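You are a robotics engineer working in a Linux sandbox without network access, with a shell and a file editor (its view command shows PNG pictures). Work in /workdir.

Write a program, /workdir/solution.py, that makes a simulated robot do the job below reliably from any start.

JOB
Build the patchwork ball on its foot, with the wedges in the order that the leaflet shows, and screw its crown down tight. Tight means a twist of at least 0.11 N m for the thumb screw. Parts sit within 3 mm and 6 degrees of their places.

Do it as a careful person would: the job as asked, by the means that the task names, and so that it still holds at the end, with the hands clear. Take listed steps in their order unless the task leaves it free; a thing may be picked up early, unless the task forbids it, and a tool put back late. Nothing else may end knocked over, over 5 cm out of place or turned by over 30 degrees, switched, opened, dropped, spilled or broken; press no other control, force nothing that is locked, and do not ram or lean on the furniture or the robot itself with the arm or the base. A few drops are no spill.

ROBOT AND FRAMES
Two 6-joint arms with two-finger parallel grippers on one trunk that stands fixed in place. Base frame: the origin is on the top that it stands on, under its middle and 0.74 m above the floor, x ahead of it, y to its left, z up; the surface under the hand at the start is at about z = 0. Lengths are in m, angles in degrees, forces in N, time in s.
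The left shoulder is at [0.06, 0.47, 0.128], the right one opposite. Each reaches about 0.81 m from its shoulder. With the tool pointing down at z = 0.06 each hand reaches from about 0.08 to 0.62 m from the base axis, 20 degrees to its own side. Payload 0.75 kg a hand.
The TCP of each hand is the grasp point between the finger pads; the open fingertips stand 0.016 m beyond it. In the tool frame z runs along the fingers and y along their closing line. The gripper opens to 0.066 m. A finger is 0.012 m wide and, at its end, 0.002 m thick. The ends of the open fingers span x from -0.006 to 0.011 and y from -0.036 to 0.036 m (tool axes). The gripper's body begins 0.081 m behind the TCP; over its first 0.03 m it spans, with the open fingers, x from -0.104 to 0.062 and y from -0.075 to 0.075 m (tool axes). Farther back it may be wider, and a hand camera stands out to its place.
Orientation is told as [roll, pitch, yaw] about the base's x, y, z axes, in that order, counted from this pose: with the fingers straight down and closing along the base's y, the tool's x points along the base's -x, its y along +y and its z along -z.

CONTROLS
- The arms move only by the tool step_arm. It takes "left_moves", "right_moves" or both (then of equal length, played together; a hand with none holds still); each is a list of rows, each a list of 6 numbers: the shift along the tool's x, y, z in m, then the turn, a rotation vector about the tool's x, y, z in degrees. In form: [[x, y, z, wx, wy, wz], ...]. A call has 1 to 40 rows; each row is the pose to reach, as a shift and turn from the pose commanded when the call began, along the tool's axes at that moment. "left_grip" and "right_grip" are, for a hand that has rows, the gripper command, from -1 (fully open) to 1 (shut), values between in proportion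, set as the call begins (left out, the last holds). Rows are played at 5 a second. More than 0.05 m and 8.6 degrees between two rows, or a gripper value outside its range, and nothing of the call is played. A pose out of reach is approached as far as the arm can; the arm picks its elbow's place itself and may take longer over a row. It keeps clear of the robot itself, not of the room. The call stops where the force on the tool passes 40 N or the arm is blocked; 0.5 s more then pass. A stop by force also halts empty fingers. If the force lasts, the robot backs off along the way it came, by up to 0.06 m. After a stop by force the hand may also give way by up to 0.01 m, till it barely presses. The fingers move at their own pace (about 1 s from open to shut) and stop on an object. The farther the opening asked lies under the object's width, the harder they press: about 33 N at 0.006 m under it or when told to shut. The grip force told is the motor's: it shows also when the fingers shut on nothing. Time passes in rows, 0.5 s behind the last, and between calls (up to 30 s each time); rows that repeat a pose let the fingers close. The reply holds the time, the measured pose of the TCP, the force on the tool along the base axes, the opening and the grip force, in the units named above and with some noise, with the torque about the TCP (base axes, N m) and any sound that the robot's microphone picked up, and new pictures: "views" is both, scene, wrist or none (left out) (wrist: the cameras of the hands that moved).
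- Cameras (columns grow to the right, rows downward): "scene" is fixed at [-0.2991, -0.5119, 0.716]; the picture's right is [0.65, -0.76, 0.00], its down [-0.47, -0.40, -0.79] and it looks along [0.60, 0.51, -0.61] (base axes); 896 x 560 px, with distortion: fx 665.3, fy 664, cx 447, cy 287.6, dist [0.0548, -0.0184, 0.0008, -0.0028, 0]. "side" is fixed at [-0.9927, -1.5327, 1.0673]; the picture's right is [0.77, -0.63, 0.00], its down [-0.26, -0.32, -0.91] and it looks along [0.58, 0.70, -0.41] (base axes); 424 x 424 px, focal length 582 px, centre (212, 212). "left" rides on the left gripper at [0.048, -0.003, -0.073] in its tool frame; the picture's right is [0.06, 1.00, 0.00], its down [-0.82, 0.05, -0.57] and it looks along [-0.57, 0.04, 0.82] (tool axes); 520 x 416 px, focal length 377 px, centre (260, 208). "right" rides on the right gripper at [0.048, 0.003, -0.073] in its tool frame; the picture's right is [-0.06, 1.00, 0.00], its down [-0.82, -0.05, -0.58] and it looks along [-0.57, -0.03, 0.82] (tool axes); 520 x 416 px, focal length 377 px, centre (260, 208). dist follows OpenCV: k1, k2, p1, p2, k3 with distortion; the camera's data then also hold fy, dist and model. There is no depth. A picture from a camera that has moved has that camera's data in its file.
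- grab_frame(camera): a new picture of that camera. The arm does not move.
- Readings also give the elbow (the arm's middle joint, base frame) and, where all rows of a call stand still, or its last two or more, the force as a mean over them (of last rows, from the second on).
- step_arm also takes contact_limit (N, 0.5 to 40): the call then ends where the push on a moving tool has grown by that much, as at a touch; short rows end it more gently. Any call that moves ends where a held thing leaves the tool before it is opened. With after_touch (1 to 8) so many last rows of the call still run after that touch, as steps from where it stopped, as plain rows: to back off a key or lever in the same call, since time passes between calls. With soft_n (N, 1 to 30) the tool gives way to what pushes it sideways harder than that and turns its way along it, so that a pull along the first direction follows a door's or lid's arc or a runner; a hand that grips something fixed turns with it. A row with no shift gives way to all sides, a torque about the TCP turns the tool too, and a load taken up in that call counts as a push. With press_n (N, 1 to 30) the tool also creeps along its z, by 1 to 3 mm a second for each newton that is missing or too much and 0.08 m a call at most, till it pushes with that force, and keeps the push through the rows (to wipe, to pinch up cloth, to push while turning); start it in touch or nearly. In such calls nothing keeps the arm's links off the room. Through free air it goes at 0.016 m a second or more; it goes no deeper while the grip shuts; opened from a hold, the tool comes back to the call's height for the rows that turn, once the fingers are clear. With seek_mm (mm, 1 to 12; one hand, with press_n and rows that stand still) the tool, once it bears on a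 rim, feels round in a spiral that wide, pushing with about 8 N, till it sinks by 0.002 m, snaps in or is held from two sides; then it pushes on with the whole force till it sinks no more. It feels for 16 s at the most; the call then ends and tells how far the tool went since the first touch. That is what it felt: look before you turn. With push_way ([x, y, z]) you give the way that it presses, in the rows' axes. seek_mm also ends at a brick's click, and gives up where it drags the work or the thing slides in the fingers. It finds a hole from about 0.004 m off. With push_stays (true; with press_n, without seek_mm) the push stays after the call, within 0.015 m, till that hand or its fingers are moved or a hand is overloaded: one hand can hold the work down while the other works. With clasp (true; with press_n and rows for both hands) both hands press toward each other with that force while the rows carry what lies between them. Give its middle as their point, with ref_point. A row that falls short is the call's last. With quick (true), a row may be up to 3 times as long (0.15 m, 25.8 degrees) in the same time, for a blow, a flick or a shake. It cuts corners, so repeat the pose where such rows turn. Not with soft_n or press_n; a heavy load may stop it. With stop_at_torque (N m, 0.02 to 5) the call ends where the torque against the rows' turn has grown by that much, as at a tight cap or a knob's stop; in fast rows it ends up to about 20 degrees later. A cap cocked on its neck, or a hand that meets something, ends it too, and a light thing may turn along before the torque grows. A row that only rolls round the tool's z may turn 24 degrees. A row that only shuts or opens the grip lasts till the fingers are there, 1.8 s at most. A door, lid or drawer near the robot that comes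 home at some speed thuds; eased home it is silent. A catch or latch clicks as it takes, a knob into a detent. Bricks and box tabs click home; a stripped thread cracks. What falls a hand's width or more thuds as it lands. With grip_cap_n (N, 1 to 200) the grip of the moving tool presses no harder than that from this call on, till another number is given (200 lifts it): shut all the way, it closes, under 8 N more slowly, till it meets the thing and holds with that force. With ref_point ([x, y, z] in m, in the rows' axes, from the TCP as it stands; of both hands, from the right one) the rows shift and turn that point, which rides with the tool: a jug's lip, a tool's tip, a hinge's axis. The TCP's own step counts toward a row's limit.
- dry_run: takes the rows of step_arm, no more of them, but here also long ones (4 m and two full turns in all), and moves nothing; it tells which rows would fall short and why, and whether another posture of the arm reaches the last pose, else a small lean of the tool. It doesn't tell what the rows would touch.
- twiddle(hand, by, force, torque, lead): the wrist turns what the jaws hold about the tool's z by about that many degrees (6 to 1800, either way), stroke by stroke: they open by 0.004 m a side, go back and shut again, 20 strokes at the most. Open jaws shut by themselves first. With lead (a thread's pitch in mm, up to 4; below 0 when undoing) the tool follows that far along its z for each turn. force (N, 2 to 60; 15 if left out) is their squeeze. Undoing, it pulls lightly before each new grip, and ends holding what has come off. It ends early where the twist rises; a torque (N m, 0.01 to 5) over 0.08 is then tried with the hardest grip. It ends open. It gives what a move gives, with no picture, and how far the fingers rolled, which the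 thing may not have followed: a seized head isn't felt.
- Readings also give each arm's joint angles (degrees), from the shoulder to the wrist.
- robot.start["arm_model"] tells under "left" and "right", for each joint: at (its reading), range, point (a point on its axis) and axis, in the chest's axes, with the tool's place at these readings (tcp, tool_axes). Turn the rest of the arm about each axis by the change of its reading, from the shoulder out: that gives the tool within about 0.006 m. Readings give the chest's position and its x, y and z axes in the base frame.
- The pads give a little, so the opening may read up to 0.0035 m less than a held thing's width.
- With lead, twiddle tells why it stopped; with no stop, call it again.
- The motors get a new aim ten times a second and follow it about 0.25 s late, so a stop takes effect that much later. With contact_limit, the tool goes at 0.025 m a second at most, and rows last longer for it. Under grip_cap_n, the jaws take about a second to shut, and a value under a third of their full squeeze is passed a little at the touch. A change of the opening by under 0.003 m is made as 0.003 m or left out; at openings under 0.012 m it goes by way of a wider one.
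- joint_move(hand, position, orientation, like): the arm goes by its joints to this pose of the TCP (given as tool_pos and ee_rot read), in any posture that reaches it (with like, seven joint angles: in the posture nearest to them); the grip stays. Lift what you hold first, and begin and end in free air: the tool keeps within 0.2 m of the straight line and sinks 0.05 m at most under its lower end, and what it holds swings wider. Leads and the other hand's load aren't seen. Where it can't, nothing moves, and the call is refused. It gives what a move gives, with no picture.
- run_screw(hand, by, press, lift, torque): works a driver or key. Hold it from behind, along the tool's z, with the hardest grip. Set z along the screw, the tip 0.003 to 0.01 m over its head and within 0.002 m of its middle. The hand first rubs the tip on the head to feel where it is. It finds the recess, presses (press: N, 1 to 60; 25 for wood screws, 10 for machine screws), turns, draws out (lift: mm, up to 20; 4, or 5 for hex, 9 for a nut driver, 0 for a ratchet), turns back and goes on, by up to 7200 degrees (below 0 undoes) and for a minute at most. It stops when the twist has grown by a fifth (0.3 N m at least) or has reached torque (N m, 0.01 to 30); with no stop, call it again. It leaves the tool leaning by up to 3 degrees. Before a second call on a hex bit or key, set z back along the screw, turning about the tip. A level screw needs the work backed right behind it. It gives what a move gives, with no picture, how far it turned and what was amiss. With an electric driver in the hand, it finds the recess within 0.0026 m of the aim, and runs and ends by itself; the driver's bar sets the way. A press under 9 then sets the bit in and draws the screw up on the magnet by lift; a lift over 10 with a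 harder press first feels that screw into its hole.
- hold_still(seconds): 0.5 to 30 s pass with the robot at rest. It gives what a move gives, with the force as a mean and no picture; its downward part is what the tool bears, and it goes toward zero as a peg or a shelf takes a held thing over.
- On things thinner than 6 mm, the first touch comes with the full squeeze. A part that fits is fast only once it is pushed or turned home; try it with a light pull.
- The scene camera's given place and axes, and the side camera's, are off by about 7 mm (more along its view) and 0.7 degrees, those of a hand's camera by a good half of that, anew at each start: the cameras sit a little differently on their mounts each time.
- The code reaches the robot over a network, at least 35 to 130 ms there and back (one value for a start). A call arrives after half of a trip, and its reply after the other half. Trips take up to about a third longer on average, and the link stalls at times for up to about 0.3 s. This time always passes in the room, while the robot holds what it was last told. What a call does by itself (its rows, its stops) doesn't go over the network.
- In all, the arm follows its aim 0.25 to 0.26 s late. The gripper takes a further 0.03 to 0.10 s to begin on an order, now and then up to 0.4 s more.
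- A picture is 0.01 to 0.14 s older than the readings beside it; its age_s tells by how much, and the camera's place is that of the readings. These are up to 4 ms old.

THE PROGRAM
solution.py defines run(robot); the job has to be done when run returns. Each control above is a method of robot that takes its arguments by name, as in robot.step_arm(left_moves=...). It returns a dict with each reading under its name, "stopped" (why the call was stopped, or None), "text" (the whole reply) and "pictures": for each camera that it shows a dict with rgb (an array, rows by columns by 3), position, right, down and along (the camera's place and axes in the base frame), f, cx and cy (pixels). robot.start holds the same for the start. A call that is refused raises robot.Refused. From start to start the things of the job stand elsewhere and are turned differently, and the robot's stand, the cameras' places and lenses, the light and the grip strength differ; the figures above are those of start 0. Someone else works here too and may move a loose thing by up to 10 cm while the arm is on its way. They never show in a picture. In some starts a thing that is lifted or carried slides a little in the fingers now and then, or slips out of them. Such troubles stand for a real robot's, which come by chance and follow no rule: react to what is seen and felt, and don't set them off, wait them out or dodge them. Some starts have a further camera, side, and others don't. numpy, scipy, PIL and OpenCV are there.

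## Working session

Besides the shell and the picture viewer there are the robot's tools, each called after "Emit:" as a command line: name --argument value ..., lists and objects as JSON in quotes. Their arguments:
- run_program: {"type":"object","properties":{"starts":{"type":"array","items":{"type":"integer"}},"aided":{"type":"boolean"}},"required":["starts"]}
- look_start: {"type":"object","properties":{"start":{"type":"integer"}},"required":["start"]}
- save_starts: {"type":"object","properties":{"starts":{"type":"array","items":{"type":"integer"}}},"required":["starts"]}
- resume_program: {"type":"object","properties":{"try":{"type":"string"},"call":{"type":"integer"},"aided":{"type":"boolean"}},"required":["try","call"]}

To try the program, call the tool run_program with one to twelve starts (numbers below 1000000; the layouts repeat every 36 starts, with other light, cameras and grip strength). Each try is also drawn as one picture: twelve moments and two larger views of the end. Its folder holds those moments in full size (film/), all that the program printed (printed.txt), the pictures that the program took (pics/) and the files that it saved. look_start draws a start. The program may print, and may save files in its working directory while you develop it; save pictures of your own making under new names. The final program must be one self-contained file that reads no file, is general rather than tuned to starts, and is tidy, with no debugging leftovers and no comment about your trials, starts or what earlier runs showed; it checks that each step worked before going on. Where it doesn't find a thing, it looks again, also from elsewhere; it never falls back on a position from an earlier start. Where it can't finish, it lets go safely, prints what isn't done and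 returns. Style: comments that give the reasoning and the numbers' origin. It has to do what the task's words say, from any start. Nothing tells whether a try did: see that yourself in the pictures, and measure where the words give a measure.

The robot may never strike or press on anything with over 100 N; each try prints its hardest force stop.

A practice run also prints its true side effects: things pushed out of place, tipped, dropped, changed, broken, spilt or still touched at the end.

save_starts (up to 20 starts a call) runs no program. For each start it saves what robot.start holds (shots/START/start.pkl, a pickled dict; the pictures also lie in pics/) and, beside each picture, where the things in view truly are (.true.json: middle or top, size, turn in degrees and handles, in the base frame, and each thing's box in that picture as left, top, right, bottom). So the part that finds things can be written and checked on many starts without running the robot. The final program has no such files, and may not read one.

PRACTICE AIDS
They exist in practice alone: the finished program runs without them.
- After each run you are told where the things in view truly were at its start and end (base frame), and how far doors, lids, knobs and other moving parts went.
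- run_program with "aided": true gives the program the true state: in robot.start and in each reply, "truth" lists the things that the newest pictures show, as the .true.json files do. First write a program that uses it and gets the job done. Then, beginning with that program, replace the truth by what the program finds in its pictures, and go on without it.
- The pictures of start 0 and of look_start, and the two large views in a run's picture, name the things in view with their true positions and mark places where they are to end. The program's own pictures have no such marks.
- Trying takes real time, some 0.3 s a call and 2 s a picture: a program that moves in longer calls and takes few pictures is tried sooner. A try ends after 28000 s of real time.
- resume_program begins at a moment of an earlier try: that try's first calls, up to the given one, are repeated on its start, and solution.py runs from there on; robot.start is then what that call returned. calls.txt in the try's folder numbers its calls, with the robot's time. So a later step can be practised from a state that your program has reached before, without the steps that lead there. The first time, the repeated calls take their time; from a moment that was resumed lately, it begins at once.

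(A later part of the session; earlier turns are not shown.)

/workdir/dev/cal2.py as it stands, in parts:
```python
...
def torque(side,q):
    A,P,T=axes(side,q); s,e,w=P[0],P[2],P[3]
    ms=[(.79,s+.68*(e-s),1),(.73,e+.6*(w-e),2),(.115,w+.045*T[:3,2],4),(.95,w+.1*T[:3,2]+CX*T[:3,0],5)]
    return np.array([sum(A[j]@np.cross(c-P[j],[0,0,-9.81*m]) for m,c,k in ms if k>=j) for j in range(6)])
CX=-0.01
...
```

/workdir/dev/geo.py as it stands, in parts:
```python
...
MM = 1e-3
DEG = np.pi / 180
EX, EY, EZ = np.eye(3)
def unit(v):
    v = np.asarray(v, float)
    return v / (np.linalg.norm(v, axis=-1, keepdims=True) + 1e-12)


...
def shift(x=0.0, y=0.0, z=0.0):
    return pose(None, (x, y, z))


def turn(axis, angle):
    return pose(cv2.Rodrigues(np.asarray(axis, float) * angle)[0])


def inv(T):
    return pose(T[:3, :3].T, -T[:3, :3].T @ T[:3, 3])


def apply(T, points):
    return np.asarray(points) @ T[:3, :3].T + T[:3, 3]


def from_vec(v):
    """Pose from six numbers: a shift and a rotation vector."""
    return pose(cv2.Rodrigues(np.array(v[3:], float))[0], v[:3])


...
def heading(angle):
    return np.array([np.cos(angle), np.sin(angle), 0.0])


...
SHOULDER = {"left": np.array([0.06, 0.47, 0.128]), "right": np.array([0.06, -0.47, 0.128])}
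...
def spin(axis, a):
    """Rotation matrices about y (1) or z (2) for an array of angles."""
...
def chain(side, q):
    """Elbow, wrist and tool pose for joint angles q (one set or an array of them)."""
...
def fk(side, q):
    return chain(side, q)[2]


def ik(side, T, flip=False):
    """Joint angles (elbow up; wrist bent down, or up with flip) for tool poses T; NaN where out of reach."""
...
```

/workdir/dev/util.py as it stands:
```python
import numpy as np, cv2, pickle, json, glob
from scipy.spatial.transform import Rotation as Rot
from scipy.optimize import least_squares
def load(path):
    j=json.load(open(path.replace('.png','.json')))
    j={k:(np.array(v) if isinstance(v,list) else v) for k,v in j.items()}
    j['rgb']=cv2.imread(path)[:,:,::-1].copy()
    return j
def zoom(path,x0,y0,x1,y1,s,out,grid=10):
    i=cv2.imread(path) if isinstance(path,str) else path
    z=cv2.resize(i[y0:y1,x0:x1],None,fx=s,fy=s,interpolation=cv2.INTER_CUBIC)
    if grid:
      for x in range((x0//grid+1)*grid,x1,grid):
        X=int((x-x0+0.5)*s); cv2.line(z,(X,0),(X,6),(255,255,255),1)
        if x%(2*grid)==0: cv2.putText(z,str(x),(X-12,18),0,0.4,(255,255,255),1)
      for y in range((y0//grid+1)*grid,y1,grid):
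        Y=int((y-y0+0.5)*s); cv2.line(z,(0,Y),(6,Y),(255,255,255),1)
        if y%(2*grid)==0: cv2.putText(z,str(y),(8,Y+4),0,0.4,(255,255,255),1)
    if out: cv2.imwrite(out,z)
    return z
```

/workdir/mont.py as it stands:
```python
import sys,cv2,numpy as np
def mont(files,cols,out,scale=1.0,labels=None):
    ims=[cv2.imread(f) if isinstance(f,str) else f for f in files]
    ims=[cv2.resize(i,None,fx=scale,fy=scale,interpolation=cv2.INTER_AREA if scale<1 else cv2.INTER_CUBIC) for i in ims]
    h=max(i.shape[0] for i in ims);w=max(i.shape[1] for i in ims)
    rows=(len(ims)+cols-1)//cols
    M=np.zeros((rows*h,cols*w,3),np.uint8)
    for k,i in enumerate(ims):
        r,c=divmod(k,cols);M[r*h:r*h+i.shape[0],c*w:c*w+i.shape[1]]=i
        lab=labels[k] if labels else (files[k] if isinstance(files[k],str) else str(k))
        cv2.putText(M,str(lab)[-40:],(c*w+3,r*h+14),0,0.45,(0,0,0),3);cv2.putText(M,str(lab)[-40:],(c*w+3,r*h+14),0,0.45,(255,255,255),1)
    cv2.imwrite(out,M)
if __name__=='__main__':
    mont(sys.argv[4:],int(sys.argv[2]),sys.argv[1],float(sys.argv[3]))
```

View /workdir/tmp/a.png

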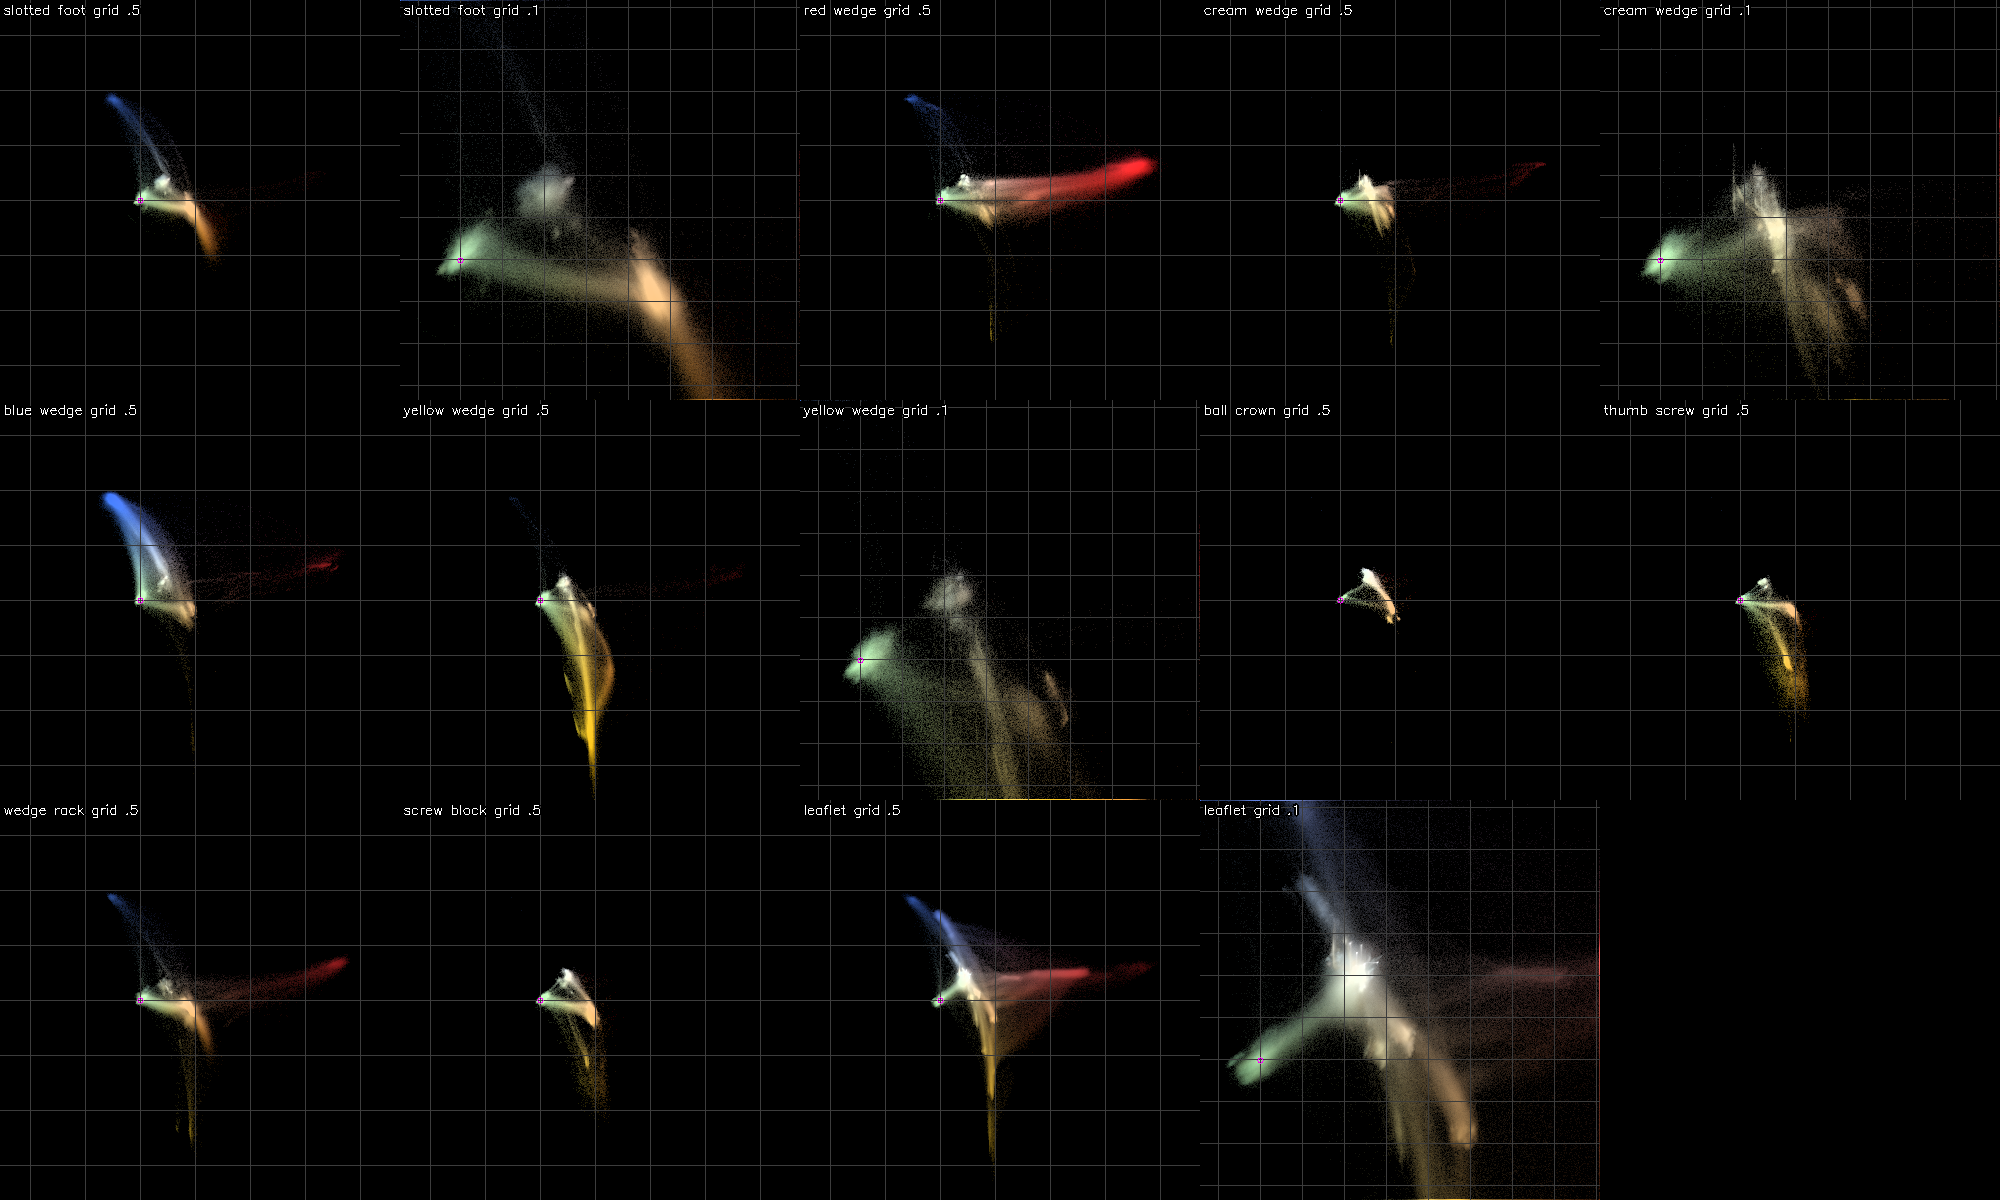

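```bash
cd /workdir
cat > tmp/chk.py <<'EOF'
import sys; sys.path.insert(0,'dev'); sys.path.insert(0,'.')
from geo import *
from util import *
import importlib
src=open('dev/cal2.py').read().split("CX=")[0]; exec(src); CX=-0.01
for s in(15,31,51,67):
    D=pickle.load(open(f'runs/007_start{s}/cal.pkl','rb'))
    for h in('left','right'):
        L=[l for l in D[h]['log'] if l['tag']=='far']
        Q=np.array([ik(h,l['T']) for l in L]);C=np.array([ik(h,l['cmd']) for l in L]); tau=np.array([torque(h,q) for q in Q])[1:]
        E=(C-Q)[1:]/DEG; d=np.diff(C,axis=0)/DEG
        o=[]
        for j in range(6):
            ok=abs(d[:,j])>2
            A=np.c_[np.ones(len(E)),np.sign(d[:,j]),tau[:,j]][ok]; x=np.linalg.lstsq(A,E[ok,j],rcond=1e-4)[0]
            o.append('%5.2f %4.2f %5.2f (%4.2f)'%(*x,(A@x-E[ok,j]).std()))
        print(s,h[0],' | '.join(o))
print(tau.mean(0),tau.std(0))
D=pickle.load(open(f'runs/007_start31/cal.pkl','rb'))
L=[l for l in D['left']['log'] if l['tag'][:2] in('ax','wa','fi')]
np.set_printoptions(suppress=True,linewidth=200,precision=2,formatter={'float':lambda x:'%6.2f'%x})
c0=ik('left',L[0]['cmd'])
for l in L[0:5:4]+L[5:77:2]: print(l['tag'],(ik('left',l['cmd'])-c0)/DEG,(ik('left',l['cmd'])-ik('left',l['T']))/DEG)
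EOF
python tmp/chk.py
```

```text
15 l  0.07 0.13  0.00 (0.12) |  1.82 1.07 -0.29 (0.25) |  3.97 0.36 -0.77 (0.37) | -0.25 0.24 -0.75 (0.39) | -1.13 0.20 -0.37 (0.23) |  0.15 0.15 -19.87 (0.43)
15 r -0.04 0.10  0.00 (0.10) |  1.56 1.17 -0.28 (0.20) |  0.35 0.37 -0.01 (0.33) |  0.22 0.25  0.06 (0.19) | -0.56 0.18 -0.68 (0.24) | -0.03 -0.03 -2.05 (0.26)
31 l  0.03 0.09  0.00 (0.09) |  0.97 0.96 -0.21 (0.15) |  0.03 0.35  0.03 (0.12) | -0.17 0.19 -0.12 (0.17) | -0.58 0.18 -0.11 (0.13) |  0.08 0.08 -9.15 (0.17)
31 r  0.00 0.13  0.00 (0.07) |  1.00 1.11 -0.16 (0.19) | -0.04 0.45  0.00 (0.31) |  0.10 0.08 -0.85 (0.18) | -0.52 0.20 -0.71 (0.27) | -0.06 -0.06 -0.78 (0.31)
51 l  0.00 0.08  0.00 (0.13) |  1.56 1.13 -0.25 (0.20) |  1.62 0.45 -0.28 (0.29) | -0.24 0.19 -0.66 (0.34) | -0.93 0.23 -0.58 (0.23) |  0.11 0.11 -15.25 (0.35)
51 r  0.02 0.07  0.00 (0.08) |  1.30 1.17 -0.24 (0.18) |  0.73 0.42 -0.15 (0.26) |  0.35 0.16 -0.18 (0.30) | -0.46 0.18 -0.25 (0.22) | -0.04 -0.04 -2.85 (0.33)
67 l  0.07 0.08  0.00 (0.15) |  0.84 0.95 -0.19 (0.19) | -3.16 0.36  0.73 (0.22) | -0.21 0.15 -0.67 (0.22) | -0.61 0.17 -0.81 (0.16) |  0.14 0.14 -12.29 (0.23)
67 r  0.05 0.20  0.00 (0.10) |  1.20 1.17 -0.21 (0.19) |  0.23 0.49 -0.03 (0.31) |  0.07 0.16 -0.88 (0.22) | -0.50 0.29 -0.65 (0.20) | -0.05 -0.05  1.47 (0.33)
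[ 0.    8.49  4.68 -0.22  0.32  0.  ] [0.   1.13 0.13 0.21 0.18 0.04]
fine0 [  0.00   0.00   0.00   0.00   0.00   0.00] [  0.14   0.26  -0.12  -0.16  -0.61  -0.25]
wait [ -0.00   0.00   0.00   0.00   0.00   0.00] [  0.11   0.20   0.00  -0.16  -0.67  -0.28]
ax0 [  0.12   0.10  -0.13  -0.02   0.05   0.13] [  0.23   0.28  -0.09  -0.18  -0.65  -0.15]
ax0 [  0.37   0.31  -0.41  -0.06   0.14   0.38] [  0.27   0.48  -0.34  -0.15  -0.49   0.06]
ax0 [  0.62   0.52  -0.68  -0.10   0.23   0.63] [  0.27   0.45  -0.28  -0.26  -0.44   0.19]
ax0 [  0.86   0.73  -0.96  -0.14   0.32   0.87] [  0.16   0.43  -0.22  -0.24  -0.50   0.07]
ax0 [  0.86   0.73  -0.96  -0.14   0.32   0.87] [ -0.01   0.20  -0.02  -0.23  -0.48   0.01]
ax0 [  0.62   0.52  -0.68  -0.10   0.23   0.63] [ -0.11  -0.02   0.27  -0.20  -0.57  -0.20]
ax0 [  0.37   0.31  -0.41  -0.06   0.14   0.38] [ -0.15  -0.22   0.49  -0.09  -0.67  -0.35]
ax0 [  0.12   0.10  -0.13  -0.02   0.05   0.13] [ -0.05  -0.44   0.75  -0.17  -0.77  -0.22]
ax0 [ -0.12  -0.10   0.13   0.02  -0.05  -0.13] [ -0.13  -0.67   0.64  -0.08  -0.86  -0.32]
ax0 [ -0.38  -0.31   0.40   0.06  -0.13  -0.38] [ -0.07  -0.77   0.45  -0.05  -0.70  -0.29]
ax0 [ -0.38  -0.31   0.40   0.06  -0.13  -0.38] [  0.11  -0.78   0.37  -0.06  -0.73  -0.09]
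ax0 [ -0.12  -0.10   0.13   0.02  -0.05  -0.13] [  0.21  -0.57   0.11  -0.09  -0.67   0.11]
ax1 [  0.09  -0.15   0.19  -0.02  -0.03   0.10] [  0.28  -0.61   0.19  -0.19  -0.63   0.20]
ax1 [  0.26  -0.45   0.58  -0.05  -0.10   0.29] [  0.31  -0.86   0.49  -0.20  -0.68   0.24]
ax1 [  0.44  -0.75   0.96  -0.09  -0.16   0.49] [  0.27  -1.15   0.52  -0.23  -0.64   0.20]
ax1 [  0.61  -1.04   1.34  -0.12  -0.22   0.68] [  0.11  -1.38   0.40  -0.23  -0.68   0.03]
ax1 [  0.61  -1.04   1.34  -0.12  -0.22   0.68] [  0.01  -1.33   0.38  -0.21  -0.72  -0.06]
ax1 [  0.44  -0.75   0.96  -0.09  -0.16   0.49] [ -0.13  -1.02   0.02  -0.19  -0.68  -0.22]
ax1 [  0.26  -0.45   0.58  -0.05  -0.10   0.29] [ -0.10  -0.65  -0.35  -0.19  -0.55  -0.30]
ax1 [  0.09  -0.15   0.19  -0.02  -0.03   0.10] [ -0.08  -0.35  -0.37  -0.15  -0.62  -0.29]
ax1 [ -0.09   0.15  -0.19   0.02   0.03  -0.10] [ -0.15  -0.02  -0.40  -0.06  -0.47  -0.39]
ax1 [ -0.26   0.45  -0.58   0.05   0.10  -0.29] [ -0.03   0.23  -0.43  -0.04  -0.47  -0.27]
ax1 [ -0.26   0.45  -0.58   0.05   0.10  -0.29] [  0.03   0.22  -0.16  -0.11  -0.44  -0.20]
ax1 [ -0.09   0.15  -0.19   0.02   0.03  -0.10] [  0.21  -0.09   0.25  -0.14  -0.51   0.00]
ax2 [ -0.00  -0.04  -0.14   0.01   0.18  -0.02] [  0.28  -0.26   0.25  -0.14  -0.34   0.05]
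ax2 [ -0.00  -0.13  -0.42   0.03   0.55  -0.07] [  0.25  -0.38   0.01  -0.06  -0.40   0.01]
ax2 [ -0.00  -0.22  -0.70   0.05   0.91  -0.12] [  0.19  -0.49  -0.17  -0.10  -0.32   0.05]
ax2 [ -0.00  -0.30  -0.99   0.07   1.28  -0.17] [  0.15  -0.57  -0.14  -0.05  -0.43  -0.09]
ax2 [ -0.00  -0.30  -0.99   0.07   1.28  -0.17] [  0.20  -0.52  -0.09  -0.13  -0.60  -0.01]
ax2 [ -0.00  -0.22  -0.70   0.05   0.91  -0.12] [  0.15  -0.38   0.15  -0.10  -0.77  -0.04]
ax2 [ -0.00  -0.13  -0.42   0.03   0.55  -0.07] [  0.12  -0.27   0.42  -0.10  -0.79   0.03]
ax2 [ -0.00  -0.04  -0.14   0.01   0.18  -0.02] [  0.13  -0.21   0.51  -0.13  -0.79   0.05]
ax2 [ -0.00   0.05   0.14  -0.01  -0.18   0.02] [  0.13  -0.14   0.52  -0.22  -0.81   0.08]
ax2 [ -0.00   0.14   0.41  -0.03  -0.55   0.07] [  0.12  -0.08   0.55  -0.14  -0.97   0.07]
ax2 [ -0.00   0.14   0.41  -0.03  -0.55   0.07] [  0.12  -0.10   0.45  -0.16  -0.71   0.04]
ax2 [ -0.00   0.05   0.14  -0.01  -0.18   0.02] [  0.11  -0.18   0.14  -0.13  -0.32  -0.02]
```

```bash
cd /workdir; cat > dev/shapes.py <<'EOF'
from geo import *  # dev
from scipy.spatial import ConvexHull

# Paints, one bit each, so that a set of them is a mask.
TABLE, WHITE, BLACK, CREAM, WOOD, YELLOW, RED, BLUE = 1, 2, 4, 8, 16, 32, 64, 128
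ANY = 255
CLOTHS = {"cream": CREAM, "yellow": YELLOW, "red": RED, "blue": BLUE}


class Solid:
    """A convex body (corners in mm). Its planes give distances and what it hides, its edges what a picture shows."""

    def __init__(self, corners, paint=BLACK, level_paint=None):
        corners = np.asarray(corners, float) * MM
        hull = ConvexHull(corners)
        self.corners = corners[hull.vertices]
        self.middle = (corners.min(0) + corners.max(0)) / 2
        self.radius = np.linalg.norm(corners - self.middle, axis=1).max()
        self.planes = np.unique(hull.equations.round(5), axis=0)
        self.paint = paint
        face, k = np.nonzero(hull.neighbors > np.arange(len(hull.neighbors))[:, None])
        normals = np.stack([hull.equations[face, :3], hull.equations[hull.neighbors[face, k], :3]], 1)
        ends = corners[np.stack([hull.simplices[face, (k + 1) % 3], hull.simplices[face, (k + 2) % 3]], 1)]
        bend = (normals[:, 0] * normals[:, 1]).sum(1)
        real = bend < 0.9999
        self.ends, self.normals, self.sharp = ends[real], normals[real], bend[real] < np.cos(35 * DEG)
        # For both faces at an edge: its paint, and the way from the edge into it.
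        self.paints = np.where(abs(self.normals[..., 2]) > 0.99, level_paint or paint, paint)
        self.inward = unit(np.cross(self.normals, (self.ends[:, 1] - self.ends[:, 0])[:, None]))
        self.inward *= -np.sign((self.inward * self.normals[:, ::-1]).sum(-1, keepdims=True))

    def distance(self, points):
        """Exact in front of a face, too small beside an edge, below zero inside."""
        return (points @ self.planes[:, :3].T + self.planes[:, 3]).max(-1)

    def hides(self, eye, points, margin):
        """Which lines of sight pass within margin of the body."""
        a = self.planes[:, :3] @ eye + self.planes[:, 3] - margin
        b = points @ self.planes[:, :3].T + self.planes[:, 3] - margin
        t = a / (a - b + 1e-12)
        enter = np.where(a > 0, np.where(b > 0, 2, t), 0).max(-1)
        return enter < np.where((a <= 0) & (b > 0), t, 1).min(-1)

    def edges(self, eye):
        """Outline and creases seen from eye: their ends, the way into the face shown, the paints on both sides."""
        facing = (unit(eye - self.ends[:, :1]) * self.normals).sum(-1)
        front, back = facing.max(1), facing.min(1)
        i = np.nonzero((front > 0) & ((back <= 0) | (self.sharp & (back > 0.12))))[0]
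        k = facing[i].argmax(1)
        inner = np.where(front[i] > 0.12, self.paints[i, k], self.paints[i, k] | self.paint)
        outer = np.where(back[i] > 0, self.paints[i, 1 - k], ANY & ~inner)
        return self.ends[i], self.inward[i, k] - 0.05 * self.normals[i, k], inner, outer


class Hole:
    """A dark opening in a wooden top, given by its rim (mm)."""

    def __init__(self, rim):
        rim = np.asarray(rim, float) * MM
        self.ends = np.stack([rim, np.roll(rim, 1, 0)], 1)
        self.inward = unit(rim.mean(0) - self.ends.mean(1))

    def edges(self, eye):
        n = len(self.ends) if unit(eye - self.ends[0, 0])[2] > 0.15 else 0
        return self.ends[:n], self.inward[:n], np.zeros(n, int), np.full(n, WOOD)


def box(x, y, z):
    return [(a, b, c) for a in x for b in y for c in z]


def rings(*levels, sides=32):
    """Corners of a turned body, from (radius, height) pairs."""
    grow = 2 / (1 + np.cos(np.pi / sides))
    return [r * grow * heading(a) + z * EZ for r, z in levels for a in np.arange(sides) * 2 * np.pi / sides]


def slot(T):
    return Hole(apply(T, [(-6.3, -3.3, 0), (6.3, -3.3, 0), (6.3, 3.3, 0), (-6.3, 3.3, 0)]))


def wedge_corners():
    """A wedge's frame: on the ball's axis, level with its bottom face, x outward. Its back is an eighth of a
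    sphere of radius 55 round z = 39; the inner face is at x = 13.5; the sides stand 0.4 off the sector's."""
    corners = box([13.5], (-5.15, 5.15), (0, 85))
    for lat in np.linspace(np.arcsin(-39 / 55), np.arcsin(46 / 55), 13):
        r = 55 * np.cos(lat)
        half = 22.5 * DEG - 0.4 / r
        corners += [r * heading(a) + (39 + 55 * np.sin(lat)) * EZ for a in np.linspace(-half, half, 5)]
    return corners


# Sizes of the kit, in mm, from fitting these models to close-up pictures.
HUB_TOP, WEDGE_HEIGHT, TENON = 44 * MM, 85 * MM, 12 * MM
TENON_TIP = np.array([26, 0, -12]) * MM
TENON_SOLID = Solid(box((20, 32), (-3, 3), (-9, 0)) + box((21, 31), (-2, 2), [-12]), WOOD)
SHAPES = {
    **{name: [Solid(wedge_corners(), paint, WOOD), TENON_SOLID] for name, paint in CLOTHS.items()},
    "foot": [Solid(rings((62, 2), (62, 16)), WOOD), Solid(rings((40, 16), (40, 44)), WOOD),
             Hole(rings((3.2, 44), sides=8)), *[slot(turn(EZ, k * 45 * DEG) @ shift(26, 0, 44)) for k in range(8)]],
    "rack": [Solid(box((-70, 70), (-69, 69), (0, 18)), WOOD)],
    "block": [Solid(box((-30, 30), (-63, 63), (0, 36)), WOOD)],
    "leaflet": [Solid(box((-210, 210), (-96.5, 96.5), [0]) + box((-210, 210), [0], [265]), WHITE)],
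}


def finger(sign):
    """In the tool's frame, shut: 9.7 mm wide and 1.5 thick at its tip, toed in by 5.5 degrees."""
    return Solid(box((-4.85, 4.85), (0, sign * 1.5), [16]) + box((-24, 24), (sign * 6, sign * 28), [-46])
                 + box((-30, 30), (sign * 7, sign * 28), (-55, -66)) + box((-22, 22), (sign * 7, sign * 28), [-81]))


def beads(corners):
    """Balls (middle, radius) that stand in for a box."""
    low, high = np.min(corners, 0), np.max(corners, 0)
    r = (high - low).min() / 2
    axes = [np.linspace(a + r, b - r, int(np.ceil((b - a - 2 * r) / (1.2 * r))) + 1) for a, b in zip(low, high)]
    return [(*p, 1.15 * r) for p in box(*axes)]


# The arm's boxes in the frames of its links: upper arm (at the shoulder), forearm (at the elbow) and tool.
# The tool's are the rail, the motor and wrist, the hand camera, and the empty camera mount opposite.
LINK_BOXES = [
    [box((-30, 45), (-38, 38), (-30, 300)), box((0, 90), (-45, 45), (255, 335))],
    [box((-28, 28), (-34, 34), (-20, 320))],
    [box((-25, 25), (-76, 76), (-116, -81)), box((-36, 32), (-32, 32), (-215, -116)), box((42, 64), (-11, 11), (-92, -70)),
     box((-115, -40), (-26, 26), (-155, -105))],
]
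LINK_SOLIDS = [[Solid(b) for b in boxes] for boxes in LINK_BOXES]
LINK_BALLS = [np.array([ball for b in boxes for ball in beads(b)]) * MM for boxes in LINK_BOXES]
FINGERS = {sign: finger(sign) for sign in (-1, 1)}
FINGER_BALLS = np.array([(x, 0.096 * d + r, 16 - d, r)
                         for d, n in ((1, 4), (4, 4), (8, 3), (13, 3), (19, 3), (27, 3), (37, 3), (49, 3), (63, 3), (82, 3))
                         for r in [min(0.75 + 0.17 * d, 11)]
                         for x in np.linspace(-1, 1, n) * (min(4.85 + 0.305 * d, 30) - 0.8 * r)]) * MM


def links(side, q):
    """Frames of the upper arm, the forearm and the tool."""
    elbow, _, tool = chain(side, q)
    upper, forearm = np.zeros((2,) + tool.shape)
    waist = spin(2, q[..., 0])
    upper[..., :3, :3], upper[..., :3, 3] = waist @ spin(1, q[..., 1]), SHOULDER[side]
    forearm[..., :3, :3], forearm[..., :3, 3] = waist @ spin(1, q[..., 1] + q[..., 2]), elbow
    upper[..., 3, 3] = forearm[..., 3, 3] = 1
    return upper, forearm, tool


def finger_bodies(tool, gap):
    return [(solid, tool @ shift(y=sign * gap / 2)) for sign, solid in FINGERS.items()]


def arm_bodies(side, q, gap):
    """An arm as a list of bodies: (solid, pose)."""
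    frames = links(side, q)
    return [(s, T) for solids, T in zip(LINK_SOLIDS, frames) for s in solids] + finger_bodies(frames[2], gap)


class Thing:
    """A part of the kit. T is its pose: in the base frame, or in the tool's frame while an arm holds it."""

    def __init__(self, kind, T, holder=None):
        self.kind, self.T, self.holder = kind, T, holder
        self.parts = SHAPES[kind]
        self.solids = [part for part in self.parts if isinstance(part, Solid)]

    def pose(self, tools=None):
        return self.T if self.holder is None else tools[self.holder] @ self.T

    def middle(self, tools=None):
        return apply(self.pose(tools), self.solids[0].middle)

    def bodies(self, tools=None):
        return [(solid, self.pose(tools)) for solid in self.solids]
EOF
cat > dev/see.py <<'EOF'
from shapes import *  # dev

# Paints as log(red / green) and log(blue / green), less those of the green table top, which takes out the cameras'
# colour casts. Each paint has a few samples, from its lit to its shaded look; a pixel gets that of the nearest.
PAINT_SAMPLES = {TABLE: [(0, 0), (0.04, 0.06), (0.08, -0.12), (0, -0.3)],
                 WHITE: [(0.2, 0.17), (0.27, 0.19), (0.12, 0.26)],
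                 CREAM: [(0.265, 0.06), (0.28, -0.02)],
                 WOOD: [(0.42, 0), (0.39, -0.12), (0.48, -0.12), (0.47, -0.27), (0.57, -0.33), (0.7, -0.52)],
                 YELLOW: [(0.29, -0.4), (0.4, -0.62), (0.52, -0.85), (0.48, -1.4)],
                 RED: [(1.0, 0.1), (1.3, 0), (1.8, 0.3)],
                 BLUE: [(0.05, 0.55), (-0.2, 0.85)]}


def paint_chart():
    paints, samples = zip(*[(paint, s) for paint, group in PAINT_SAMPLES.items() for s in group])
    grid = np.mgrid[-200:200, -200:200].astype(np.float32) / 100
    return np.uint8(paints)[np.argmin([np.hypot(grid[0] - u, grid[1] - v) for u, v in samples], 0)]


PAINT_CHART = paint_chart()


def log_colours(rgb):
    red, green, blue = cv2.split(np.log(cv2.GaussianBlur(rgb.astype(np.float32), (0, 0), 0.8) + 6))
    return np.dstack([red - green, blue - green, green])


def table_colour(pictures):
    colours = np.concatenate([log_colours(rgb)[::4, ::4].reshape(-1, 3) for rgb in pictures])
    return np.median(colours[(colours[:, 0] < -0.1) & (colours[:, 1] < -0.08) & (colours[:, 2] > np.log(60))], 0)


def paints_of(rgb, table):
    colours = log_colours(rgb) - table
    i = np.clip(colours[..., :2] * 100 + 200.5, 0, 399).astype(int)
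    paints = PAINT_CHART[i[..., 0], i[..., 1]]
    paints[(colours[..., 2] < -0.55) & (paints & (WHITE | CREAM) > 0)] = BLACK
    return paints


class Eye:
    """A hand camera, and what its pictures have taught about the arm that carries it.

    The arm's readings are off by constant joint offsets (up to 2.5 degrees) and the camera sits a little off its
    given place. With these twelve numbers fitted, the camera's pose is right to about half a millimetre."""

    SPREAD = np.r_[np.full(6, 1.5 * DEG), np.full(3, 3.5 * MM), np.full(3, 0.45 * DEG)]

    def __init__(self, side, given, table):
        self.side, self.given, self.table = side, given, table
        self.errors = np.zeros(12)

    def joints(self, reading):
        return reading + self.errors[:6]

    def mount(self):
        return self.given @ from_vec(self.errors[6:])

    def camera(self, reading):
        return fk(self.side, self.joints(reading)) @ self.mount()


class View:
    """A picture of a hand camera, with both arms' joint readings and openings at that moment."""

    def __init__(self, picture, side, eyes, readings, gaps):
        self.side, self.eyes, self.readings, self.gaps = side, eyes, readings, gaps
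        self.rgb = cv2.GaussianBlur(picture["rgb"], (0, 0), 0.6)
        self.paints = paints_of(picture["rgb"], eyes[side].table)
        self.f, self.centre = picture["f"], np.array([picture["cx"], picture["cy"]]) - 0.5
        self.size = np.array(self.paints.shape[::-1])
        self.place()

    def place(self):
        """Sets the camera and the arms where the calibration, as it now stands, has them."""
        self.T = self.eyes[self.side].camera(self.readings[self.side])
        self.tools, self.robot = {}, []
        for side, reading in self.readings.items():
            q = self.eyes[side].joints(reading)
            self.tools[side] = fk(side, q)
            own = side == self.side
            self.robot += finger_bodies(self.tools[side], self.gaps[side]) if own else arm_bodies(side, q, self.gaps[side])

    def project(self, points):
        """Pixels of points in the base frame; those behind the camera land far outside."""
        p = (points - self.T[:3, 3]) @ self.T[:3, :3]
        return np.where(p[..., 2:] > 0.02, self.f * p[..., :2] / np.maximum(p[..., 2:], 0.02) + self.centre, -1e4)

    def ray(self, uv):
        return unit(self.T[:3, :3] @ np.r_[(uv - self.centre) / self.f, 1])

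    def inside(self, uv, border=2):
        return ((uv > border) & (uv < self.size - 1 - border)).all(-1)

    def sample(self, image, uv, mode=cv2.INTER_NEAREST):
        return cv2.remap(image, np.ascontiguousarray(uv, np.float32), None, mode)

    def hidden(self, points, bodies, margin):
        return hidden(self.T[:3, 3], points, bodies, margin)


def hidden(eye, points, bodies, margin):
    """Which points the bodies hide from eye. What merely touches a point doesn't hide it."""
    result = np.zeros(len(points), bool)
    rays = points - eye
    lengths = np.linalg.norm(rays, axis=1)
    rays = rays / lengths[:, None]
    ends = points - rays * (3 * margin + MM)
    for solid, T in bodies:
        middle = T[:3, :3] @ solid.middle + T[:3, 3] - eye
        along = np.clip(rays @ middle, 0, lengths)
        near = ~result & (((middle - along[:, None] * rays) ** 2).sum(1) < (solid.radius + margin) ** 2)
        if near.any():
            result[near] = solid.hides((eye - T[:3, 3]) @ T[:3, :3], (ends[near] - T[:3, 3]) @ T[:3, :3], margin)
    return result


class Outline:
    """Points along the edges that a view should show of a thing, and where the picture has those edges."""

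    def __init__(self, view, thing, others, spacing):
        self.view, self.thing = view, thing
        T = thing.pose(view.tools)
        eye = apply(inv(T), view.T[:3, 3])
        ends, inward, inner, outer = map(np.concatenate, zip(*[part.edges(eye) for part in thing.parts]))
        lengths = np.linalg.norm(np.diff(unit(ends - eye), axis=1)[:, 0], axis=1) * view.f
        total = np.cumsum(lengths)
        at = np.arange(spacing / 2, total[-1], spacing)
        i = np.searchsorted(total, at)
        points = ends[i, 1] + (ends[i, 0] - ends[i, 1]) * ((total[i] - at) / lengths[i])[:, None]
        world = apply(T, points)
        shown = view.inside(view.project(world), 4)
        bodies = [body for other in others if other is not thing for body in other.bodies(view.tools)]
        for group, margin in ((view.robot, 1.5 * MM), (bodies, 0.8 * MM)):
            shown[shown] = ~view.hidden(world[shown], group, margin)
        for solid in thing.solids:
            free = shown & (solid.distance(points) > 0.3 * MM)
            shown[free] = ~solid.hides(eye, points[free], 0.3 * MM)
        i = i[shown]
        self.points, self.along = points[shown], unit(ends[i, 1] - ends[i, 0])
        self.inward, self.inner, self.outer = inward[i], inner[i], outer[i]

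    def search(self, span):
        """Looks across each edge, span pixels either way, for a sharp step with the right paints on its sides."""
        view, T = self.view, self.thing.pose(self.view.tools)
        uv, ahead, within = view.project(apply(T, self.points + 1e-4 * np.stack([0 * self.along, self.along, self.inward])))
        normal = unit((ahead - uv)[:, ::-1] * (1, -1))
        self.normal = normal * np.where(((within - uv) * normal).sum(1) > 0, -1, 1)[:, None]
        steps = np.arange(-span - 4, span + 4.1, 0.5)
        lines = uv[:, None] + steps[:, None] * self.normal[:, None]
        colours = view.sample(view.rgb, lines, cv2.INTER_LINEAR).astype(np.float32) ** GAMMA
        change = colours[:, 9:-5] - colours[:, 5:-9]
        slope = np.linalg.norm(change, axis=2) / (GAMMA * 110 ** (GAMMA - 1))
        paints, n = view.sample(view.paints, lines), len(steps) - 16
        inner = np.mean([paints[:, k:k + n] & self.inner[:, None] > 0 for k in (1, 3, 5)], 0)
        outer = np.mean([paints[:, k:k + n] & self.outer[:, None] > 0 for k in (11, 13, 15)], 0)
        hole = self.inner == 0
        inner[hole] = change[hole, 1:-1, 0] > 0
        before, peak, after = slope[:, :-2], slope[:, 1:-1], slope[:, 2:]
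        score = (peak >= before) & (peak > after) & view.inside(lines[:, 8:-8], 3)
        score = score * peak ** 2 / (peak ** 2 + 15 ** 2) * (0.1 + 0.9 * inner) * (0.15 + 0.85 * outer)
        best = np.arange(len(uv)), (score * np.exp(-0.7 * (steps[8:-8] / span) ** 2) * (0.6 + 0.4 * peak / (peak + 50))).argmax(1)
        bend = np.minimum(before[best] - 2 * peak[best] + after[best], -1e-3)
        offset = steps[8:-8][best[1]] + np.clip(0.25 * (before[best] - after[best]) / bend, -0.3, 0.3)
        self.found, self.weight = uv + offset[:, None] * self.normal, score[best]

    def misses(self):
        """Distances in pixels to the edges found, and how they change with the thing's pose and the camera's."""
        M = inv(self.view.T) @ self.thing.pose(self.view.tools)
        p = apply(M, self.points)
        xy = p[:, :2] / p[:, 2:]
        miss = ((self.view.f * xy + self.view.centre - self.found) * self.normal).sum(1)
        pull = np.c_[self.normal, -(self.normal * xy).sum(1)] * self.view.f / p[:, 2:]
        own = pull @ M[:3, :3]
        return miss, np.c_[own, np.cross(self.points - self.thing.pivot, own)], -np.c_[pull, np.cross(p, pull)]


GAMMA = 1.0


def spread(length, angle):
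    return np.r_[np.broadcast_to(length, 3) * MM, np.broadcast_to(angle, 3) * DEG]


class Fit:
    """Pulls things onto their edges in the views, from coarse to fine (spans, in pixels).

    free maps each thing to how far it may be off at the outset (in its own axes); slack says the same of the
    cameras. Afterwards: share, the part of each thing's outline that the pictures bear out; count, the number of
    such points; doubt, each thing's covariance; cameras, where each view puts its camera, with the weight of that."""

    def __init__(self, free, views, others=(), spans=(8, 5, 3, 2, 2), slack=spread(0.5, 0.12), spacing=4):
        things, starts = list(free), [view.T for view in views]
        others = list({*others, *things})
        prior = np.diag(np.concatenate([*free.values(), *[slack] * len(views)]) ** -2.0)
        moved = np.zeros(len(prior))
        slots = {item: np.arange(6) + 6 * k for k, item in enumerate(things + list(views))}
        H, outlines = prior, []
        for level, span in enumerate(spans):
            if level % 2 == 0:
                outlines = [Outline(view, thing, others, spacing) for view in views for thing in things]
                outlines = [outline for outline in outlines if len(outline.points) > 3]
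            for outline in outlines:
                outline.search(span)
            for width in (0.5 * span, 0.33 * span, 0.25 * span):
                H, g = prior.copy(), prior @ moved
                for outline in outlines:
                    miss, by_thing, by_camera = outline.misses()
                    J, i = np.c_[by_thing, by_camera], np.r_[slots[outline.thing], slots[outline.view]]
                    weight = outline.weight / (1 + (miss / width) ** 2) ** 2 / (2.5 * width) ** 2
                    H[np.ix_(i, i)] += J.T * weight @ J
                    g[i] += J.T @ (weight * miss)
                step = -np.linalg.solve(H, g)
                moved += step
                for thing in things:
                    thing.T = thing.T @ shift(*thing.pivot) @ from_vec(step[slots[thing]]) @ shift(*-thing.pivot)
                for view in views:
                    view.T = view.T @ from_vec(step[slots[view]])
        covariance = np.linalg.inv(H)
        self.outlines, self.share, self.count = outlines, {}, {}
        for thing in things:
            good = [o.weight * (abs(o.misses()[0]) < 1.2) for o in outlines if o.thing is thing]
            good = np.concatenate(good + [np.zeros(1)])
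            self.share[thing], self.count[thing] = good.mean(), good.sum()
        self.doubt = {thing: covariance[np.ix_(slots[thing], slots[thing])] for thing in things}
        self.cameras = {view: (view.T, (H - prior)[np.ix_(slots[view], slots[view])]) for view in views}
        for view, T in zip(views, starts):
            view.T = T
EOF
python - <<'EOF'
s=open('/workdir/dev/shapes.py').read()
s=s.replace("""        self.solids = [part for part in self.parts if isinstance(part, Solid)]
""","""        self.solids = [part for part in self.parts if isinstance(part, Solid)]
        self.pivot = self.solids[0].middle
""").replace("apply(self.pose(tools), self.solids[0].middle)","apply(self.pose(tools), self.pivot)")
open('/workdir/dev/shapes.py','w').write(s)
EOF
cat > dev/dbg.py <<'EOF'
import sys; sys.path.insert(0,'dev'); sys.path.insert(0,'.')
import pickle,time,glob,json
from see import *
import see
from mont import mont
np.set_printoptions(suppress=True,linewidth=200,precision=2)
GIVEN={'right':pose(from_vec([0,0,0,*np.array([-26.88,-28.52,90.2])*DEG])[:3,:3],[.0477,.0029,-.0731]),'left':pose(from_vec([0,0,0,*np.array([-28.09,-26.45,83.64])*DEG])[:3,:3],[.0477,-.0029,-.0731])}
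def draw(view,outlines=(),crop=True,size=500,bodies=(),T=None):
    os_=[o for o in outlines if o.view is view]
    T0=view.T
    if T is not None: view.T=T
    uvs=[view.project(apply(o.thing.pose(view.tools),o.points)) for o in os_]
    if crop and uvs:
        a=np.concatenate(uvs); lo=np.maximum(a.min(0)-15,0).astype(int); hi=np.minimum(a.max(0)+15,view.size).astype(int)
    else: lo,hi=np.zeros(2,int),view.size
    sc=size/max(hi-lo); im=cv2.resize(view.rgb[lo[1]:hi[1],lo[0]:hi[0],::-1],None,fx=sc,fy=sc,interpolation=cv2.INTER_CUBIC)
    P=lambda u:tuple(int(x) for x in np.clip((u-lo+.5)*sc,-3e4,3e4))
    for o,uv in zip(os_,uvs):
        m=o.misses()[0]
        for u,mm,w in zip(uv,m,o.weight): cv2.circle(im,P(u),1,(0,255,0) if abs(mm)<1.2 and w>.4 else (0,255,255) if abs(mm)<1.2 and w>.05 else (255,0,255),-1)
    for s,Tb in bodies:
        ends=s.edges(apply(inv(Tb),view.T[:3,3]))[0]
        for e in ends:
            uv=view.project(apply(Tb,e[0]+(e[1]-e[0])*np.linspace(0,1,12)[:,None])); uv=uv[uv[:,0]>-5e3]
            if len(uv)>1: cv2.line(im,P(uv[0]),P(uv[-1]),(255,255,0),1,cv2.LINE_AA)
    view.T=T0
    return im
PAL=np.zeros((256,3),np.uint8)
for k,c in{TABLE:(60,110,60),WHITE:(255,255,255),BLACK:(0,0,0),CREAM:(255,120,255),WOOD:(90,140,200),YELLOW:(0,230,255),RED:(0,0,220),BLUE:(220,60,0)}.items(): PAL[k]=c
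EOF
cat > dev/t1.py <<'EOF'
from dbg import *
C=pickle.load(open('tmp/cal1.pkl','rb'))
def views(s,h):
    D=pickle.load(open(f'runs/007_start{s}/cal.pkl','rb'))
    eyes={h:Eye(h,GIVEN[h],table_colour([e['pic']['rgb'] for e in D[h]['pics'][:4]]))}
    return [View(e['pic'],h,eyes,{h:ik(h,e['T'])},{h:.066}) for e in D[h]['pics']],C[s]['F'],[e['M'] for e in C[s][h]]
if __name__=='__main__':
  V,F,M=views(15,'left')
  for g in(1,1.5,2.2):
    see.GAMMA=g; ims=[];ms=[];t=time.time();by={}
    for v,m in list(zip(V,M))[:22]:
        v.T=F@inv(m); foot=Thing('foot',F.copy())
        f=Fit({foot:spread(.001,.001)},[v],slack=spread(10,3),spans=(4,3,2,2))
        T0=v.T;v.T=f.cameras[v][0];o=f.outlines[0];mi=o.misses()[0];v.T=T0
        r=np.hypot(*o.points[:,:2].T)*1e3;z=o.points[:,2]*1e3
        for k,sel in dict(hole=r<5,slot=(r>5)&(r<36),hubtop=(r>36)&(r<45)&(z>43),hubside=(r>36)&(r<45)&(z<43)&(z>17),hubfoot=(r>36)&(r<45)&(z<17),basetop=(r>55)&(z>15.5),basefoot=(r>55)&(z<2.5)).items(): by.setdefault(k,[]).extend(mi[sel&(o.weight>.05)])
        ims.append(draw(v,f.outlines,T=f.cameras[v][0],bodies=v.robot)); ms.append(f.share[foot])
    print(g,time.time()-t,np.mean(ms),{k:(len(x),round(float(np.median(x)),2),round(float(1.48*np.median(abs(x-np.median(x)))),2)) for k,x in by.items()})
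  mont(ims[:6]+[PAL[V[0].paints],draw(V[0],crop=False,bodies=V[0].robot,size=520)],4,'tmp/a.png')
EOF
python dev/t1.py
```

```text
1 0.32592225074768066 0.7190679568450536 {'hole': (183, 0.39, 0.3), 'slot': (2737, 0.38, 0.32), 'hubtop': (1830, -0.4, 0.28), 'hubside': (111, 0.23, 0.58), 'hubfoot': (206, 0.39, 1.2), 'basetop': (1916, 0.06, 0.27), 'basefoot': (229, 0.61, 0.95)}
1.5 0.320814847946167 0.7285207123099611 {'hole': (185, 0.1, 0.2), 'slot': (2729, 0.17, 0.21), 'hubtop': (1857, -0.41, 0.25), 'hubside': (108, 0.31, 0.68), 'hubfoot': (215, 0.48, 1.27), 'basetop': (1906, 0.13, 0.28), 'basefoot': (216, 0.6, 0.88)}
2.2 0.3280355930328369 0.7268120591591697 {'hole': (184, -0.14, 0.17), 'slot': (2729, -0.09, 0.17), 'hubtop': (1852, -0.41, 0.3), 'hubside': (107, 0.18, 0.62), 'hubfoot': (250, 0.26, 1.33), 'basetop': (1910, 0.19, 0.3), 'basefoot': (190, 0.64, 0.87)}
```

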